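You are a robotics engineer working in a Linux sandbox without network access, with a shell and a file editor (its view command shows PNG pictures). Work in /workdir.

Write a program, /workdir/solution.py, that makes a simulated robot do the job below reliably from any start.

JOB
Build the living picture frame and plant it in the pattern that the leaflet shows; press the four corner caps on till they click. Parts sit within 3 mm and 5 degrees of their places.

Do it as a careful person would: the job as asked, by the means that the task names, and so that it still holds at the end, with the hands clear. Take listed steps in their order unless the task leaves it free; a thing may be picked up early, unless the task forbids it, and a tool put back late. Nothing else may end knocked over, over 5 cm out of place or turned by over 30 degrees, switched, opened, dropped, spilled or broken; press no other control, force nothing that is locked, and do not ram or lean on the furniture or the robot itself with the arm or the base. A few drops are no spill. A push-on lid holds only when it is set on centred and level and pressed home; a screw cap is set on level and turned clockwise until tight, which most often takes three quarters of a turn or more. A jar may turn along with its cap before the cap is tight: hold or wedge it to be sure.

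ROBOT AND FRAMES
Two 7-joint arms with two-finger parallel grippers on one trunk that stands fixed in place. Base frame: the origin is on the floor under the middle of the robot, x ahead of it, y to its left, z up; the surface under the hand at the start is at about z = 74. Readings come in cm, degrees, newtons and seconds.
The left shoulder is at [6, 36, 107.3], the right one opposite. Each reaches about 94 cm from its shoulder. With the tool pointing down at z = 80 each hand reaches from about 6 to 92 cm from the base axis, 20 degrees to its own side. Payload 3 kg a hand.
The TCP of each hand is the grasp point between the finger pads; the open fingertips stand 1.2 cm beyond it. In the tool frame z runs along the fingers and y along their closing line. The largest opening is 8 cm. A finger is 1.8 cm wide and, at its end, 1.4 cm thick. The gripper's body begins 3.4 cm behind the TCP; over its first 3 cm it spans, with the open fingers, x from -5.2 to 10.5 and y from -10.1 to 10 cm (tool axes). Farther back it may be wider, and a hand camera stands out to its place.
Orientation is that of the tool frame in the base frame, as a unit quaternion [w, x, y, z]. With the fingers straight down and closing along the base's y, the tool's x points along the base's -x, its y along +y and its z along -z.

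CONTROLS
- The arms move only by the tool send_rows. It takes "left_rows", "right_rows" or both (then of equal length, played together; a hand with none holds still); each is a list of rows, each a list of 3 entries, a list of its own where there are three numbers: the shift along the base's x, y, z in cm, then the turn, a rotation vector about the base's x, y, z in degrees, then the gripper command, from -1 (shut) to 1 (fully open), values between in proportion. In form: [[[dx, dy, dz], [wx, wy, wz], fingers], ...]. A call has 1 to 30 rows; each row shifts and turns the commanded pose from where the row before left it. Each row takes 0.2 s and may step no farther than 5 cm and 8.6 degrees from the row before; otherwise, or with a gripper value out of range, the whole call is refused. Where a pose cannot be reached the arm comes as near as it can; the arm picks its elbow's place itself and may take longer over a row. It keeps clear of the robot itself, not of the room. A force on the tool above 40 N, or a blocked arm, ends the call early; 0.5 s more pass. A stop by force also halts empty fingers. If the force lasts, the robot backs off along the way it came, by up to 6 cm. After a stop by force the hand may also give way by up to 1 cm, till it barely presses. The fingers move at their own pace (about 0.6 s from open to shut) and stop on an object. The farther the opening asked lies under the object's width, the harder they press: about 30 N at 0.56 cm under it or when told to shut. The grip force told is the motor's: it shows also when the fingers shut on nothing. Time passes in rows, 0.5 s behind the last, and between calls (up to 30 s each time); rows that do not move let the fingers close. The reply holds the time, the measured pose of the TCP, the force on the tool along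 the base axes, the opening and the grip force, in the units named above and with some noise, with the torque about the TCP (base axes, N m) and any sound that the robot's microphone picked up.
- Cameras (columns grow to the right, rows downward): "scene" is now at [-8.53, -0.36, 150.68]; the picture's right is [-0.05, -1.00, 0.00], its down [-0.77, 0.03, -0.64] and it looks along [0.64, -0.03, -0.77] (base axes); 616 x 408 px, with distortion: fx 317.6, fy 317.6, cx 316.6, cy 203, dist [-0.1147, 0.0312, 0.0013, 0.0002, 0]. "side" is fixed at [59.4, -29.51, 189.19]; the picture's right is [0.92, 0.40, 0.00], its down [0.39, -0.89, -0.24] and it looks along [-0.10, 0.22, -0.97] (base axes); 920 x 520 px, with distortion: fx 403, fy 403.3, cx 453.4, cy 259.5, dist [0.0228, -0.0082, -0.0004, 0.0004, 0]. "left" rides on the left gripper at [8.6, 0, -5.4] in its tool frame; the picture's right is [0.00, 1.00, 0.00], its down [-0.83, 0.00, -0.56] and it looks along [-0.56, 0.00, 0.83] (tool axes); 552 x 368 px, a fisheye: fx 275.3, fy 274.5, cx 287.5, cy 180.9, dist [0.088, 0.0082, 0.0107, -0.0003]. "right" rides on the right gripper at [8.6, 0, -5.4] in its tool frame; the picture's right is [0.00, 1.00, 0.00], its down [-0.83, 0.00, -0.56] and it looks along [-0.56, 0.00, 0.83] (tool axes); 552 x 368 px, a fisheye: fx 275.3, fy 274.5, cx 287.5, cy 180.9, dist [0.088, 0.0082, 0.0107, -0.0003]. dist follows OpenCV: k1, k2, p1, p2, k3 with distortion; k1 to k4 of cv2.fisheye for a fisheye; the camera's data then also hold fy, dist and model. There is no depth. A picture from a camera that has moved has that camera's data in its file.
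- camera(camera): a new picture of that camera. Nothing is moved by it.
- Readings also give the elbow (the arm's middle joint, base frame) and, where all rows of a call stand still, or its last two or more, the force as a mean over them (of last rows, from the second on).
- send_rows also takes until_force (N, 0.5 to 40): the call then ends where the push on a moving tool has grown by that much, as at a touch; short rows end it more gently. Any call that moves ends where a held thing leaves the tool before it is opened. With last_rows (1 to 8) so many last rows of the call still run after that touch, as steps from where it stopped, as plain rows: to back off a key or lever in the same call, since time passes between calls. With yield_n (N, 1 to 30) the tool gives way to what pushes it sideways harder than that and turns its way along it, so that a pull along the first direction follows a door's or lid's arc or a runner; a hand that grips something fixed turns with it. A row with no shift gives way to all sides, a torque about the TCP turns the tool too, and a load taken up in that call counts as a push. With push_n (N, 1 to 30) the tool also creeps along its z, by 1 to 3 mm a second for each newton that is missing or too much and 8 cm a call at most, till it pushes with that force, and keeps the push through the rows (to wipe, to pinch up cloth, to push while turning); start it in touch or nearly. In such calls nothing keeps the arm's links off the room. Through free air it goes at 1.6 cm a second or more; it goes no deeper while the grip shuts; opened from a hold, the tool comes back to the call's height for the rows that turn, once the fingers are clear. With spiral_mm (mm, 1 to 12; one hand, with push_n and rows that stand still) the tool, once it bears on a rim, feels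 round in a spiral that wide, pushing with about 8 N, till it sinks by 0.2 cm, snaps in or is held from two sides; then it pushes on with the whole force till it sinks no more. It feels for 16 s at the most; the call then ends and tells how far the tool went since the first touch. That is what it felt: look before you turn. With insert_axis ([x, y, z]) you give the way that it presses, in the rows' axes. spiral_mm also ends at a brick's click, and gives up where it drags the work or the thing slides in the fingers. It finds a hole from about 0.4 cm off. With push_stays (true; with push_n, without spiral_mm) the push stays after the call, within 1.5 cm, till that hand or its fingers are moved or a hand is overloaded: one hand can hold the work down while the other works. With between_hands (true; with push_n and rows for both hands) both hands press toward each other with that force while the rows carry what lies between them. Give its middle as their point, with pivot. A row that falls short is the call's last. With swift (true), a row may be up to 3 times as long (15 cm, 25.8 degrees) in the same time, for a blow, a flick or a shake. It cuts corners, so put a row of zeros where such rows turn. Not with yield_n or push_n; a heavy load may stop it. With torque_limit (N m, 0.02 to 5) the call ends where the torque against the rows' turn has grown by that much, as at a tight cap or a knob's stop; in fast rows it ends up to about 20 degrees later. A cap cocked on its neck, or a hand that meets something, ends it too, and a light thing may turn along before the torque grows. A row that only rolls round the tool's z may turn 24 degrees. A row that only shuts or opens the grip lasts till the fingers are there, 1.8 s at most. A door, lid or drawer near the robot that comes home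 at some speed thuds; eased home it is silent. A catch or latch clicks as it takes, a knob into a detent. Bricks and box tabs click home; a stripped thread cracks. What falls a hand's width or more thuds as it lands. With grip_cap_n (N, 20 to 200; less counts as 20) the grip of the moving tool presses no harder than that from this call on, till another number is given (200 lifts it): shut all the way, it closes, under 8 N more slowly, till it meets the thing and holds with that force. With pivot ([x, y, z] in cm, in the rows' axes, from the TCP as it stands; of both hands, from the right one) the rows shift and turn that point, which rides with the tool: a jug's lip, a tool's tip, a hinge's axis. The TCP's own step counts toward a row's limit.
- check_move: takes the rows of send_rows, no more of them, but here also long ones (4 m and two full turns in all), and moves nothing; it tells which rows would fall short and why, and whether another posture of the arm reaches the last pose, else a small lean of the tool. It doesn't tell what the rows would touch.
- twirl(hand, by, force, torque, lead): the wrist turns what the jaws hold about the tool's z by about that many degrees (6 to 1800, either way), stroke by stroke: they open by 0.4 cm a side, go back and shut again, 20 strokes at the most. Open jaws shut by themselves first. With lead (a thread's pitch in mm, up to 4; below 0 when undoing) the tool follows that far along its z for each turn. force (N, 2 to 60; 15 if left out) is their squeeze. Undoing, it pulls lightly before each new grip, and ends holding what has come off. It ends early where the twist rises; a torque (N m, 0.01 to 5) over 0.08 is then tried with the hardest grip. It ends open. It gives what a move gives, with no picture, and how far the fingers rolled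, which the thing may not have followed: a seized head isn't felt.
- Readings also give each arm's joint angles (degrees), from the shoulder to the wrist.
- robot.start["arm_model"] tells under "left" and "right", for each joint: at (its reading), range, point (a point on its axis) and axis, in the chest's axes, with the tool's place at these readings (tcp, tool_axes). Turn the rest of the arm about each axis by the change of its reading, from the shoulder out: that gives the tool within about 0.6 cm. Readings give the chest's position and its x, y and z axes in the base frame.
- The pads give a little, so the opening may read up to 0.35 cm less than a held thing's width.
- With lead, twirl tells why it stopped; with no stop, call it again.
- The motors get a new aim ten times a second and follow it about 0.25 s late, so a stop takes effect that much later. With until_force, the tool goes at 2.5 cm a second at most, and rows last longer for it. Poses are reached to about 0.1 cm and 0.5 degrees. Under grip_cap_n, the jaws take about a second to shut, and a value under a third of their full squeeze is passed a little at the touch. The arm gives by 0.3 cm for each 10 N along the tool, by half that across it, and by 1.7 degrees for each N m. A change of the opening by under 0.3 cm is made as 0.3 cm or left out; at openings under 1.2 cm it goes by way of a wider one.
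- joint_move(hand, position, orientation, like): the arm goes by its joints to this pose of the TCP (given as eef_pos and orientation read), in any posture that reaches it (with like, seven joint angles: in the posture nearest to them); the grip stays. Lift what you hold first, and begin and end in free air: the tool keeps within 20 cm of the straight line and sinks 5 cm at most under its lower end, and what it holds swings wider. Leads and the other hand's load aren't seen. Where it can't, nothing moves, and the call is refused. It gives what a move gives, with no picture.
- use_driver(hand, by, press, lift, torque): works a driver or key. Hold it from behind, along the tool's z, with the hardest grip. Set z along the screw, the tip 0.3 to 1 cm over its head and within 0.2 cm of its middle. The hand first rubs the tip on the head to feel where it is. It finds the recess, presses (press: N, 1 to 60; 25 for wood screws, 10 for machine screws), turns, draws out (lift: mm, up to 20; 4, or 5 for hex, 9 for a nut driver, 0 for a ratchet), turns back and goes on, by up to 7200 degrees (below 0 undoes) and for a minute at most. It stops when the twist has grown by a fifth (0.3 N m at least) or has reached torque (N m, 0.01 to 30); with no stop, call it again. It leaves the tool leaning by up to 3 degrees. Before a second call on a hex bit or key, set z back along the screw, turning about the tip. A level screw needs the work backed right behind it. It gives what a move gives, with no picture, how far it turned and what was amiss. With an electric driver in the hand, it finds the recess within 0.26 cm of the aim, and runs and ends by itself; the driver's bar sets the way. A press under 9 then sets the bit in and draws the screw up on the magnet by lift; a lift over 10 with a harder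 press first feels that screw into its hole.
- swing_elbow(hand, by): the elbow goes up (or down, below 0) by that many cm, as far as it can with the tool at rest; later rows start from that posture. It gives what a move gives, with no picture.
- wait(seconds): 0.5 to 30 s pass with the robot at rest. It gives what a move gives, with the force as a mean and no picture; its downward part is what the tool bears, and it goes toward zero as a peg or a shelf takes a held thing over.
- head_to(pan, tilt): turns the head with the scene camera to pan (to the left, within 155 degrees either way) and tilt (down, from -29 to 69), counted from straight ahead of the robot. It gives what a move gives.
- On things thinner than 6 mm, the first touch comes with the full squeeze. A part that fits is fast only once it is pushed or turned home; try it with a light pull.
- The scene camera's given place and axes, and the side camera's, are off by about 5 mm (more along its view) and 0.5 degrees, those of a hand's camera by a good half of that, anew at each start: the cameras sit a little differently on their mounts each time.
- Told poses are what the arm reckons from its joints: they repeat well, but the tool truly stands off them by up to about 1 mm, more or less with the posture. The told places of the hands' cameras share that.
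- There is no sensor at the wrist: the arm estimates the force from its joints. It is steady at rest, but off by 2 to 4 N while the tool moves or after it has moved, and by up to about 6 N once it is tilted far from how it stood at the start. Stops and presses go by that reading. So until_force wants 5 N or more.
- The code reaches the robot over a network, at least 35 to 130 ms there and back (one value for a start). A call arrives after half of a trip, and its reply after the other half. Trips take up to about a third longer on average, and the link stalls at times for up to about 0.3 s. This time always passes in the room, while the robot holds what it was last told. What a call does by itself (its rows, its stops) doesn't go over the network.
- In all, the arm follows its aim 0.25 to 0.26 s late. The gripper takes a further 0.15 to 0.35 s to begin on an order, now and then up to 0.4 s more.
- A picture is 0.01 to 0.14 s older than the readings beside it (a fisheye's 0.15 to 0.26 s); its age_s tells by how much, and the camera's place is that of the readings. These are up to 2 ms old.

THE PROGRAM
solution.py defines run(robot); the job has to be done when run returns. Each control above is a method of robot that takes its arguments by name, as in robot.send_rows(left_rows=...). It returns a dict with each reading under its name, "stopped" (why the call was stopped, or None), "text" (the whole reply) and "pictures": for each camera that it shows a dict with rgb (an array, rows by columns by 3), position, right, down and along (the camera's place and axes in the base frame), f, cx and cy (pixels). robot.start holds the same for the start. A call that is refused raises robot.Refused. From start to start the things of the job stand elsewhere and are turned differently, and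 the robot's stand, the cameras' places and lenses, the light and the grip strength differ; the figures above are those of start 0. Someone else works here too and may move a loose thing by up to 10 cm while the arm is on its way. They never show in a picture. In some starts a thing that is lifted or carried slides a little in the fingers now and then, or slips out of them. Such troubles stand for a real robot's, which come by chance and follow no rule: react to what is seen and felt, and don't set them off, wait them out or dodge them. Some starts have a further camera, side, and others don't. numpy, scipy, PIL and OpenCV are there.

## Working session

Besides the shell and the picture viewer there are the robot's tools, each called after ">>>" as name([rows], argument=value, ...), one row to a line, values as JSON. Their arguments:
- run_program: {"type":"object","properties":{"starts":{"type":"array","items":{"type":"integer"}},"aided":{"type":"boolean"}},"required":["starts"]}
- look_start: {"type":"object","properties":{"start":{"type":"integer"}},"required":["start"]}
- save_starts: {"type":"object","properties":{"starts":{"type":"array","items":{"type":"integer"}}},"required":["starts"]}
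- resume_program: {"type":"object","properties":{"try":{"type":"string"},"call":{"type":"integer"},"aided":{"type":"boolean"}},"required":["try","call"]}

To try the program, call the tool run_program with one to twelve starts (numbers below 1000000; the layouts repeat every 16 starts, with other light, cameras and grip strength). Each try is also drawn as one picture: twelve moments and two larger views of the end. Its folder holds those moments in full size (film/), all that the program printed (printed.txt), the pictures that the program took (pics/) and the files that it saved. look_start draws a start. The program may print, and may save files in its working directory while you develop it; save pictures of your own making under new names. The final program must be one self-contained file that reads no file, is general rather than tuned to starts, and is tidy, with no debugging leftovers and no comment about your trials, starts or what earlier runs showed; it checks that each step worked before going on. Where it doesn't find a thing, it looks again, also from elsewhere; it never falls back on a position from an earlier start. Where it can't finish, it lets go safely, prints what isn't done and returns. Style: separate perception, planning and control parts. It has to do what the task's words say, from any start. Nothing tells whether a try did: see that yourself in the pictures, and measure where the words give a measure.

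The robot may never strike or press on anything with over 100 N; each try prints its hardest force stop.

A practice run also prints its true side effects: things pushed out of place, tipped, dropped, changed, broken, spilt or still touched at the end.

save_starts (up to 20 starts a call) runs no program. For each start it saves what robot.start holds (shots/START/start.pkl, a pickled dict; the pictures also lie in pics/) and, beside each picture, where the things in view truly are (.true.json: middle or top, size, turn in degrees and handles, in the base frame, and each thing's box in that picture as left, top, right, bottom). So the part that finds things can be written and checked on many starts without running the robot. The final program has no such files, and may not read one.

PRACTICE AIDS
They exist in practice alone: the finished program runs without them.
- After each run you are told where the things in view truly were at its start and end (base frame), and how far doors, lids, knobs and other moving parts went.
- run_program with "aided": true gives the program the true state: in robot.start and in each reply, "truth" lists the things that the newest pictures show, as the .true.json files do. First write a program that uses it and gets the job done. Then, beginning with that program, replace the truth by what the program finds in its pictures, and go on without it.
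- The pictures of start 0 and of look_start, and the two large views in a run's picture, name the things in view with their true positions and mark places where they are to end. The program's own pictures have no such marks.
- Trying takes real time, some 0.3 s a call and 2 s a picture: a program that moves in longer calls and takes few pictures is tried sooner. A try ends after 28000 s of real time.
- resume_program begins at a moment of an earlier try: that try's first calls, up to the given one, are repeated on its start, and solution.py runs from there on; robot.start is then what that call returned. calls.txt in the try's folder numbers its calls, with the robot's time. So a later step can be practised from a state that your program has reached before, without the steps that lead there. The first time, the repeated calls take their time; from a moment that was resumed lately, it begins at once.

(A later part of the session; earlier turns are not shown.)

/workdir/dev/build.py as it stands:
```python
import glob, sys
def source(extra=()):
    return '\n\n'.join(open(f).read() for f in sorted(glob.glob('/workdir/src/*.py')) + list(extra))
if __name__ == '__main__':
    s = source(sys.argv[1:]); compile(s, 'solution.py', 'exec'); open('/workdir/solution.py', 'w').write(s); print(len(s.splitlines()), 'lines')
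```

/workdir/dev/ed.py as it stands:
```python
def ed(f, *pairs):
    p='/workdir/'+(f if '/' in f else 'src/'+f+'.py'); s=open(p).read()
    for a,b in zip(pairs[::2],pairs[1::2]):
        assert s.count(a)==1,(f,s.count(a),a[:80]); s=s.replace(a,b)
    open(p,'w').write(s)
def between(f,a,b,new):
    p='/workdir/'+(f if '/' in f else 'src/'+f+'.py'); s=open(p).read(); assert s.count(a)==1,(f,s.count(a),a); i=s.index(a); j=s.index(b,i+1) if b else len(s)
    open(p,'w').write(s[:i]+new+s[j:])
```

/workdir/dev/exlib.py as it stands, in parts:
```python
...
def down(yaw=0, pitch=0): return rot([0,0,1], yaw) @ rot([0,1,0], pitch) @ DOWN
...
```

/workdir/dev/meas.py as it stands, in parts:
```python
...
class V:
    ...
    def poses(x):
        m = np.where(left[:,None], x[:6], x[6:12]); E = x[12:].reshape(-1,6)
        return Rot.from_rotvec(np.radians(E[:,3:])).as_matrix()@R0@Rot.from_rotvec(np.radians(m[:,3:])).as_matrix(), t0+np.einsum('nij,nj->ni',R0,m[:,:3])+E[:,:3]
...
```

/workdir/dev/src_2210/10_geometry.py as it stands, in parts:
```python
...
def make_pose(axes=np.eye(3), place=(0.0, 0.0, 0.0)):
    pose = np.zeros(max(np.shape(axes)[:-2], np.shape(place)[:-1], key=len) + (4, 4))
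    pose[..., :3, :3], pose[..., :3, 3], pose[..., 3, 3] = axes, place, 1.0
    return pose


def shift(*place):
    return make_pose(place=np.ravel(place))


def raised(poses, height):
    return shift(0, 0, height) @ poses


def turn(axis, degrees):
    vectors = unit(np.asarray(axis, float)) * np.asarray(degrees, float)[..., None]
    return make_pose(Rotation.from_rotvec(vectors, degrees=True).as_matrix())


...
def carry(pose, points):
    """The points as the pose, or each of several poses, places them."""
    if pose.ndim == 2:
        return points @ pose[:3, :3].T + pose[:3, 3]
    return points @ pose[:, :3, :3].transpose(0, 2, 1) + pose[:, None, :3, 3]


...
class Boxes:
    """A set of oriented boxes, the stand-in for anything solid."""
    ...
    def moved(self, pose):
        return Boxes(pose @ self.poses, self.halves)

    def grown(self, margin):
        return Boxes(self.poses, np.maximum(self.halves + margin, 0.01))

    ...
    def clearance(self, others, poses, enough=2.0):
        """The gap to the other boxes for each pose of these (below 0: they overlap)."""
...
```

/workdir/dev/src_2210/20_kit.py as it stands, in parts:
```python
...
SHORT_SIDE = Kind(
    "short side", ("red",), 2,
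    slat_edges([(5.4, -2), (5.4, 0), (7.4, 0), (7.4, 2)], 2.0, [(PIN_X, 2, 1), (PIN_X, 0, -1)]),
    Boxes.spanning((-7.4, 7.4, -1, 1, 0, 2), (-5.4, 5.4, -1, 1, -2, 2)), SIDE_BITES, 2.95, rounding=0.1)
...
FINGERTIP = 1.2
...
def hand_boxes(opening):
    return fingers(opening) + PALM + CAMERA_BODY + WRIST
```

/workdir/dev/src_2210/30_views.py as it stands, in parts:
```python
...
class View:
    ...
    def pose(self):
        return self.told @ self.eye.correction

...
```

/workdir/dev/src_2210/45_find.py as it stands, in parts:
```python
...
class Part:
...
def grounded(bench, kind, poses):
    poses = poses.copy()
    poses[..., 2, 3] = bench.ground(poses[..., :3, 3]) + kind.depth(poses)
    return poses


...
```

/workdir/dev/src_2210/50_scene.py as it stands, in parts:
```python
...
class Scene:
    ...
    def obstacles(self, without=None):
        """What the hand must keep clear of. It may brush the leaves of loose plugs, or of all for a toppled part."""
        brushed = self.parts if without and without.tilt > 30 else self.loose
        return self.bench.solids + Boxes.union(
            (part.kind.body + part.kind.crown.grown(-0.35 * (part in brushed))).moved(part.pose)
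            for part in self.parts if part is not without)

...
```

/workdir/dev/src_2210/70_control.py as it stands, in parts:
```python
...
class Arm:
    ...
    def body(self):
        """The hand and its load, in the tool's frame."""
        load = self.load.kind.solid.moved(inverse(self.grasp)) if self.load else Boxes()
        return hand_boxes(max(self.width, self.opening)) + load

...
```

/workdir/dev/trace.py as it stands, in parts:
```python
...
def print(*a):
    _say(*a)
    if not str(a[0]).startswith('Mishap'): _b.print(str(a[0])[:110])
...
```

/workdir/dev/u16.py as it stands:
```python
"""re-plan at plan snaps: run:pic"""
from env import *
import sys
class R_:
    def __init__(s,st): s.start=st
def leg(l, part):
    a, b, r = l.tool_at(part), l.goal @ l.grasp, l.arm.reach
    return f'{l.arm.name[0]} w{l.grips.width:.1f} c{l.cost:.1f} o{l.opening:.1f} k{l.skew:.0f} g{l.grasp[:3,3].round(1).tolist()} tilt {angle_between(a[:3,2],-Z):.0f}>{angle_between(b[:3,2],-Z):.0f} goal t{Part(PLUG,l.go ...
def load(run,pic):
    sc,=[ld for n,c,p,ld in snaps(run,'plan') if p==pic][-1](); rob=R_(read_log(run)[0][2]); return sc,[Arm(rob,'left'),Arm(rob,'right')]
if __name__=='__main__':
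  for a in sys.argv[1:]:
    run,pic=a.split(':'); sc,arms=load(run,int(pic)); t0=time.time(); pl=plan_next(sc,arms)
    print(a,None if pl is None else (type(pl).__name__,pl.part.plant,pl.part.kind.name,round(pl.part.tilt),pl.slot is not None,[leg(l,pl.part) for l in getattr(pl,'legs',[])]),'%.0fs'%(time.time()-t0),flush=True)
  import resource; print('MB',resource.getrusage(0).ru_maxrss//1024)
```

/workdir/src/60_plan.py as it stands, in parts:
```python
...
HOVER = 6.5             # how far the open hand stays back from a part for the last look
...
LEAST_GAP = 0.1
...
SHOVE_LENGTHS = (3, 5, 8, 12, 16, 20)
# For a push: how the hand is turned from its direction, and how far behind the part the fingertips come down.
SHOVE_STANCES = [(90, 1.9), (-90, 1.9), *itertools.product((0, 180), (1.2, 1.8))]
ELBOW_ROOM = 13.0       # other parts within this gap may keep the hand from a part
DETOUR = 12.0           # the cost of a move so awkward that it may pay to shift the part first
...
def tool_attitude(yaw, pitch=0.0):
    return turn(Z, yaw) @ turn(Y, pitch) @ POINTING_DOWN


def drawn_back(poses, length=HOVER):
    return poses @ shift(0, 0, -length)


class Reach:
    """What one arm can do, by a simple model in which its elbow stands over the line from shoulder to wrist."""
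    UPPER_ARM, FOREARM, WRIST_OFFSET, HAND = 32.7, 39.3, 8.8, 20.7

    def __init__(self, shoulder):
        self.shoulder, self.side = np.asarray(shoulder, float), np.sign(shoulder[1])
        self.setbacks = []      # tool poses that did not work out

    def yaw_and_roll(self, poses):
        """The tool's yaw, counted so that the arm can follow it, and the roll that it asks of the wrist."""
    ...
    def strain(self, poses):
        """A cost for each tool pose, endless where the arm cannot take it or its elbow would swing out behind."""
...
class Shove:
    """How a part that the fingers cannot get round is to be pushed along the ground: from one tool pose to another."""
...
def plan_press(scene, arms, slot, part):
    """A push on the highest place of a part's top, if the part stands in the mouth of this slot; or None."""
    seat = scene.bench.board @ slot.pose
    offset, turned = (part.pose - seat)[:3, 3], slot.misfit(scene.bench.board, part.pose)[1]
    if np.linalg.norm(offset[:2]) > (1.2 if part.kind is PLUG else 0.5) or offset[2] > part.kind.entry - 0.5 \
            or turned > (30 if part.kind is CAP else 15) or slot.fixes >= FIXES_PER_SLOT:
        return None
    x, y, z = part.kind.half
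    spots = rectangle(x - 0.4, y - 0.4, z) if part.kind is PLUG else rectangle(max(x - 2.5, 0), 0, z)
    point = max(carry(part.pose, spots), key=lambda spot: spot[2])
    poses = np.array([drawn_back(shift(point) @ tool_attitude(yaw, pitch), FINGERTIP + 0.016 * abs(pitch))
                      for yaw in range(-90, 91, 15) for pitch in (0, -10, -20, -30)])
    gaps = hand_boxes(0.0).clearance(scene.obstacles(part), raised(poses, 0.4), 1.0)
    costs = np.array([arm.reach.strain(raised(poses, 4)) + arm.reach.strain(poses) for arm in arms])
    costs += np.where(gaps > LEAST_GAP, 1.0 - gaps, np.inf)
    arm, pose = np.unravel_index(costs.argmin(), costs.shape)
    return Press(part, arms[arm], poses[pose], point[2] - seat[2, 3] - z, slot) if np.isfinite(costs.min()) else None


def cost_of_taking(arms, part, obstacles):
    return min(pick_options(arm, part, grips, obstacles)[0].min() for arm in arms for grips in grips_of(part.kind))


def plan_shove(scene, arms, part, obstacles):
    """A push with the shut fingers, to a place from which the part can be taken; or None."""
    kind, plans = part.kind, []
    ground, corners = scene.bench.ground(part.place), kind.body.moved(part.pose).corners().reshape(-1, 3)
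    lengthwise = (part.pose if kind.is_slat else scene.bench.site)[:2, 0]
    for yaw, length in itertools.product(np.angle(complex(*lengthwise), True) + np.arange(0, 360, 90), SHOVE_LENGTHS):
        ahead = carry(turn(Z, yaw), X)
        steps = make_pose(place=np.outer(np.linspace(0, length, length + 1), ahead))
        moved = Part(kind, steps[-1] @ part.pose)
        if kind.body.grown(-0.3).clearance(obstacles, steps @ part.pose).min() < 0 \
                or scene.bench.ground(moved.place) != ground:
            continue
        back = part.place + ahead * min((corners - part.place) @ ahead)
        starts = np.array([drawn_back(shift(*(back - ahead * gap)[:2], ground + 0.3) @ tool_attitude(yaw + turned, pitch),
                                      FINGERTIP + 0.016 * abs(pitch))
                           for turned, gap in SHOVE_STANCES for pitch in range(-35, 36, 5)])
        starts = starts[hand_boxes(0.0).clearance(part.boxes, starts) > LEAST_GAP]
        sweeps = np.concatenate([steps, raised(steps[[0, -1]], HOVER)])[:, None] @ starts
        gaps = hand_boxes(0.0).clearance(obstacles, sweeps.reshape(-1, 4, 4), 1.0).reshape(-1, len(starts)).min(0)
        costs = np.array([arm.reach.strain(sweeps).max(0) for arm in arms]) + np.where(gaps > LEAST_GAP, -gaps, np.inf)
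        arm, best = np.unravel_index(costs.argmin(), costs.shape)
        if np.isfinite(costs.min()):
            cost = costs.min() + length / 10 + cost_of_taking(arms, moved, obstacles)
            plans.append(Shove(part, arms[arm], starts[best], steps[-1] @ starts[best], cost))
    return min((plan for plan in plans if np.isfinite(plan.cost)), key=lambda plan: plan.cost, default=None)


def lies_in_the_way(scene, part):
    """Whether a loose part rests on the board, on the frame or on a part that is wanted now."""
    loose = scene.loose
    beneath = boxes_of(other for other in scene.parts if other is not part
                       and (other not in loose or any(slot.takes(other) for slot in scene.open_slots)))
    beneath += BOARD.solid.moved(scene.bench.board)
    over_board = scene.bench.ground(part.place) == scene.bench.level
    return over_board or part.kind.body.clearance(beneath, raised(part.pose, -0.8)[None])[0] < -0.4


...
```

```bash
cd /workdir/dev; cat > q2.py <<'E'
from u16 import *
sc,arms=load('052_start371',89)
part=[p for p in sc.loose if p.kind is SHORT_SIDE][0]; obs=sc.obstacles(part); kind=part.kind
ground, corners = sc.bench.ground(part.place), kind.body.moved(part.pose).corners().reshape(-1, 3)
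yaw=np.angle(complex(*part.pose[:2,0]),True)+90; ahead=carry(turn(Z,yaw),X); back = part.place + ahead * min((corners - part.place) @ ahead)
print(yaw,back,ground)
for turned,gap in SHOVE_STANCES[2:]:
  for pitch in range(-35,36,5):
    t=drawn_back(shift(*(back - ahead * gap)[:2], ground + 0.3) @ tool_attitude(yaw + turned, pitch), FINGERTIP + 0.016 * abs(pitch))
    if t[1,2]>0.01: continue
    sw=np.array([t,shift(3*ahead)@t,raised(t,HOVER)])
    g=[(j,round(float(hand_boxes(0).clearance(Boxes(obs.poses[j:j+1],obs.halves[j:j+1]),sw).min()),1)) for j in range(len(obs.poses))]
    print(turned,gap,pitch,'part %.2f'%hand_boxes(0.).clearance(part.boxes,t[None])[0],[x for x in g if x[1]<.2],arms[1].reach.strain(sw).round(1))
E
python3 q2.py
```

```text
96.51530618726336 [ 69.12 -54.5   75.03] 74.01248452313328
0 1.2 0 part 0.25 [(3, -8.1)] [0.7 0.6 0.7]
0 1.2 5 part 0.10 [(3, -7.5)] [0.7 0.7 0.7]
0 1.2 10 part -0.06 [(3, -6.9)] [0.8 0.8 0.8]
0 1.2 15 part -0.23 [(3, -6.1)] [1.  0.9 1. ]
0 1.2 20 part -0.41 [(3, -5.3)] [1.2 1.2 1.2]
0 1.2 25 part -0.59 [(3, -4.4)] [1.6 1.5 1.6]
0 1.2 30 part -0.77 [(3, -3.4)] [2. 2. 2.]
0 1.2 35 part -0.95 [(3, -2.4)] [2.5 2.5 2.5]
0 1.8 0 part 0.85 [(3, -8.7)] [0.7 0.6 0.7]
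0 1.8 5 part 0.70 [(3, -8.1)] [0.7 0.7 0.7]
0 1.8 10 part 0.53 [(3, -7.5)] [0.8 0.8 0.8]
0 1.8 15 part 0.35 [(3, -6.7)] [1.  0.9 1. ]
0 1.8 20 part 0.16 [(3, -5.9)] [1.2 1.2 1.2]
0 1.8 25 part -0.04 [(3, -5.0)] [1.6 1.5 1.6]
0 1.8 30 part -0.25 [(3, -4.0)] [2. 2. 2.]
0 1.8 35 part -0.46 [(3, -3.0)] [2.5 2.5 2.5]
180 1.2 -35 part -0.95 [(0, -1.9), (1, -1.0)] [2.3 2.3 2.3]
180 1.2 -30 part -0.77 [(0, -0.8), (1, 0.1)] [1.7 1.8 1.7]
180 1.2 -25 part -0.59 [] [1.3 1.3 1.3]
180 1.2 -20 part -0.41 [] [0.9 0.9 0.9]
180 1.2 -15 part -0.23 [(3, -0.8)] [0.6 0.6 0.6]
180 1.2 -10 part -0.06 [(3, -1.9)] [0.4 0.4 0.4]
180 1.2 -5 part 0.10 [(3, -3.0)] [0.3 0.3 0.3]
180 1.2 0 part 0.25 [(3, -4.1)] [0.2 0.2 0.2]
180 1.8 -35 part -0.46 [(0, -1.9), (1, -1.0)] [2.3 2.3 2.3]
180 1.8 -30 part -0.25 [(0, -0.8), (1, 0.1)] [1.7 1.8 1.7]
180 1.8 -25 part -0.04 [] [1.3 1.3 1.3]
180 1.8 -20 part 0.16 [(3, -0.4)] [0.9 0.9 0.9]
180 1.8 -15 part 0.35 [(3, -1.4)] [0.6 0.6 0.6]
180 1.8 -10 part 0.53 [(3, -2.5)] [0.4 0.4 0.4]
180 1.8 -5 part 0.70 [(3, -3.6)] [0.3 0.3 0.3]
180 1.8 0 part 0.85 [(3, -4.7)] [0.2 0.2 0.2]
```

```bash
cd /workdir/dev; python3 - <<'E'
from ed import *
ed('60_plan','''# For a push: how the hand is turned from its direction, and how far behind the part the fingertips come down.
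SHOVE_STANCES = [(90, 1.9), (-90, 1.9), *itertools.product((0, 180), (1.2, 1.8))]
''','')
between('60_plan','def plan_shove','def lies_in_the_way','''def poses_behind(part, yaw, height):
    """The poses at which the shut fingertips stand at this height close behind a part, for a push towards the yaw."""
    ahead, corners = carry(turn(Z, yaw), X), part.kind.body.moved(part.pose).corners().reshape(-1, 3)
    back = part.place + ahead * min((corners - part.place) @ ahead)
    ways = itertools.product(np.arange(1.2, 2.5, 0.3), range(0, 360, 90), range(-30, 31, 5))
    poses = np.array([fingertips_at([*(back - gap * ahead)[:2], height], yaw + turned, pitch)
                      for gap, turned, pitch in ways])
    return poses[np.abs(hand_boxes(0.0).clearance(part.boxes, poses) - 0.35) < 0.2]


def plan_shove(scene, arms, part, obstacles):
    """A push with the shut fingers, to a place from which the part can be taken; or None."""
    kind, ground, plans = part.kind, scene.bench.ground(part.place), []
    lengthwise = (part.pose if kind.is_slat else scene.bench.site)[:2, 0]
    for yaw in np.angle(complex(*lengthwise), deg=True) + np.arange(0, 360, 90):
        starts = poses_behind(part, yaw, ground + 0.3)
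        for length in SHOVE_LENGTHS if len(starts) else ():
            steps = make_pose(place=np.outer(np.arange(length + 1), carry(turn(Z, yaw), X)))
            moved = Part(kind, steps[-1] @ part.pose)
            sweeps = np.concatenate([steps, raised(steps[[0, -1]], HOVER)])[:, None] @ starts
            gaps = np.min([hand_boxes(0.0).clearance(obstacles, poses, 1.0) for poses in sweeps], axis=0)
            costs = np.where(gaps > LEAST_GAP, [arm.reach.strain(sweeps).max(0) - gaps for arm in arms], np.inf)
            in_the_way = kind.body.grown(-0.3).clearance(obstacles, steps @ part.pose).min() < 0
            if in_the_way or np.isinf(costs).all() or scene.bench.ground(moved.place) != ground:
                break
            arm, best = np.unravel_index(costs.argmin(), costs.shape)
            cost = costs.min() + length / 10 + cost_of_taking(arms, moved, obstacles)
            plans.append(Shove(part, arms[arm], starts[best], steps[-1] @ starts[best], cost))
    return min((plan for plan in plans if np.isfinite(plan.cost)), key=lambda plan: plan.cost, default=None)


''')
ed('60_plan','''    poses = np.array([drawn_back(shift(point) @ tool_attitude(yaw, pitch), FINGERTIP + 0.016 * abs(pitch))
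                      for yaw in range(-90, 91, 15) for pitch in (0, -10, -20, -30)])
''','''    poses = np.array([fingertips_at(point, yaw, pitch) for yaw in range(-90, 91, 15) for pitch in (0, -10, -20, -30)])
''','''class Reach:
''','''def fingertips_at(point, yaw, pitch):
    """The tool pose at which the shut fingers, with this attitude, reach just down to the point."""
    return drawn_back(shift(point) @ tool_attitude(yaw, pitch), FINGERTIP + 0.016 * abs(pitch))


class Reach:
''')
E
cat > q2.py <<'E'
from u16 import *
sc,arms=load('052_start371',89)
part=[p for p in sc.loose if p.kind is SHORT_SIDE][0]; obs=sc.obstacles(part); p0=part.pose
for roll in (0,-90):
  for dy in (1,0,-.5,-1,-2,-3):
    part.pose=grounded(sc.bench,SHORT_SIDE,shift(0,dy,0)@p0@turn(X,roll)); t0=time.time()
    pl=plan_shove(sc,arms,part,obs); print(roll,dy,round(part.tilt),'%.1f'%cost_of_taking(arms,part,obs),pl and (pl.arm.name,pl.start[:3,0].round(2),pl.start[:3,2].round(2),(pl.end-pl.start)[:3,3],round(pl.cost,1)),'%.1fs'%(time.time()-t0))
E
python3 q2.py
```

```text
0 1 90 inf ('right', array([-0.11,  0.93, -0.34]), array([ 0.04, -0.34, -0.94]), array([-0.34,  2.98,  0.  ]), np.float64(4.9)) 9.7s
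0 0 90 inf None 8.3s
0 -0.5 90 inf None 8.5s
0 -1 90 inf None 8.8s
0 -2 90 inf None 7.0s
0 -3 90 inf None 2.7s
-90 1 0 7.2 None 1.4s
-90 0 0 inf None 1.3s
-90 -0.5 0 inf None 0.8s
-90 -1 0 inf None 0.9s
-90 -2 0 inf None 1.0s
-90 -3 0 inf None 0.6s
```

```bash
cd /workdir; ls; ls dev src; python3 dev/build.py dev/trace.py; python3 dev/lint.py x; wc -l src/*.py solution.py
```

```text
dev
pics
runs
shots
solution.py
src
start0
dev:
anom.py
b1.py
b2.py
ba2.pkl
ba_cam.pkl
ba_tool.pkl
blk.py
build.py
c1.py
c2.py
c3.py
c4.py
cal.pkl
chk1.py
chk2.py
chk3.py
chk4.py
chk5.py
chk6.py
cmd.py
cmd2.py
colours.pkl
e1.py
e2.py
e3.py
e4.py
ed.py
elb.py
env.py
ex1.py
ex10.py
ex11.py
ex12.py
ex13.py
ex14.py
ex15.py
ex2.py
ex3.py
ex4.py
ex5.py
ex6.py
ex7.py
ex8.py
ex9.py
exlib.py
fk.py
h1.py
h2.py
h3.py
h4.py
h5.py
hyb.py
judge.py
k1.py
k2.py
k3.py
k4.py
k5.py
l1.pkl
l1.py
l2.py
lg.py
lint.py
m1.py
m2.py
marg.py
meas.py
mont.py
nat.py
p1.py
p2.py
p3.py
p4.py
p5.py
p6.py
p7.py
p8.py
p9.py
pe2.py
plugerr.py
plughist.py
pv.py
q1.py
q2.py
q3.py
q4.py
q5.py
q6.py
q7.py
q8.py
r1.py
r2.py
r3.py
r4.py
r5.py
r6.py
replay.py
slides.py
slips.py
src_1030
src_1200
src_1300
src_1500
src_1600
src_1800
src_1945
src_2110
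src_2210
sreg.py
stop1.py
sv.py
t1.py
t10.py
t11.py
t12.py
t13.py
t14.py
t15.py
t2.py
t3.py
t4.py
t5.py
t6.py
t7.py
t8.py
t9.py
tr.sh
trace.py
u1.py
u10.py
u11.py
u12.py
u13.py
u14.py
u15.py
u16.py
u17.py
u18.py
u19.py
u2.py
u20.py
u21.py
u22.py
u3.py
u4.py
u5.py
u6.py
u7.py
u8.py
u9.py
v1.py
v2.py
v3.py
v4.py
v5.py
w1.py
w2.py
w3.py
w4.py
w5.py
w6.py
x1.py

src:
10_geometry.py
20_kit.py
30_views.py
35_fit.py
40_bench.py
45_find.py
50_scene.py
60_plan.py
70_control.py
75_skills.py
80_job.py
2878 lines
unknown attrs set()
unused set()
unused local seat_cap {'slot'}
   185 src/10_geometry.py
   193 src/20_kit.py
   154 src/30_views.py
   168 src/35_fit.py
   151 src/40_bench.py
   276 src/45_find.py
   287 src/50_scene.py
   597 src/60_plan.py
   174 src/70_control.py
   346 src/75_skills.py
   233 src/80_job.py
  2878 solution.py
  5642 total
```

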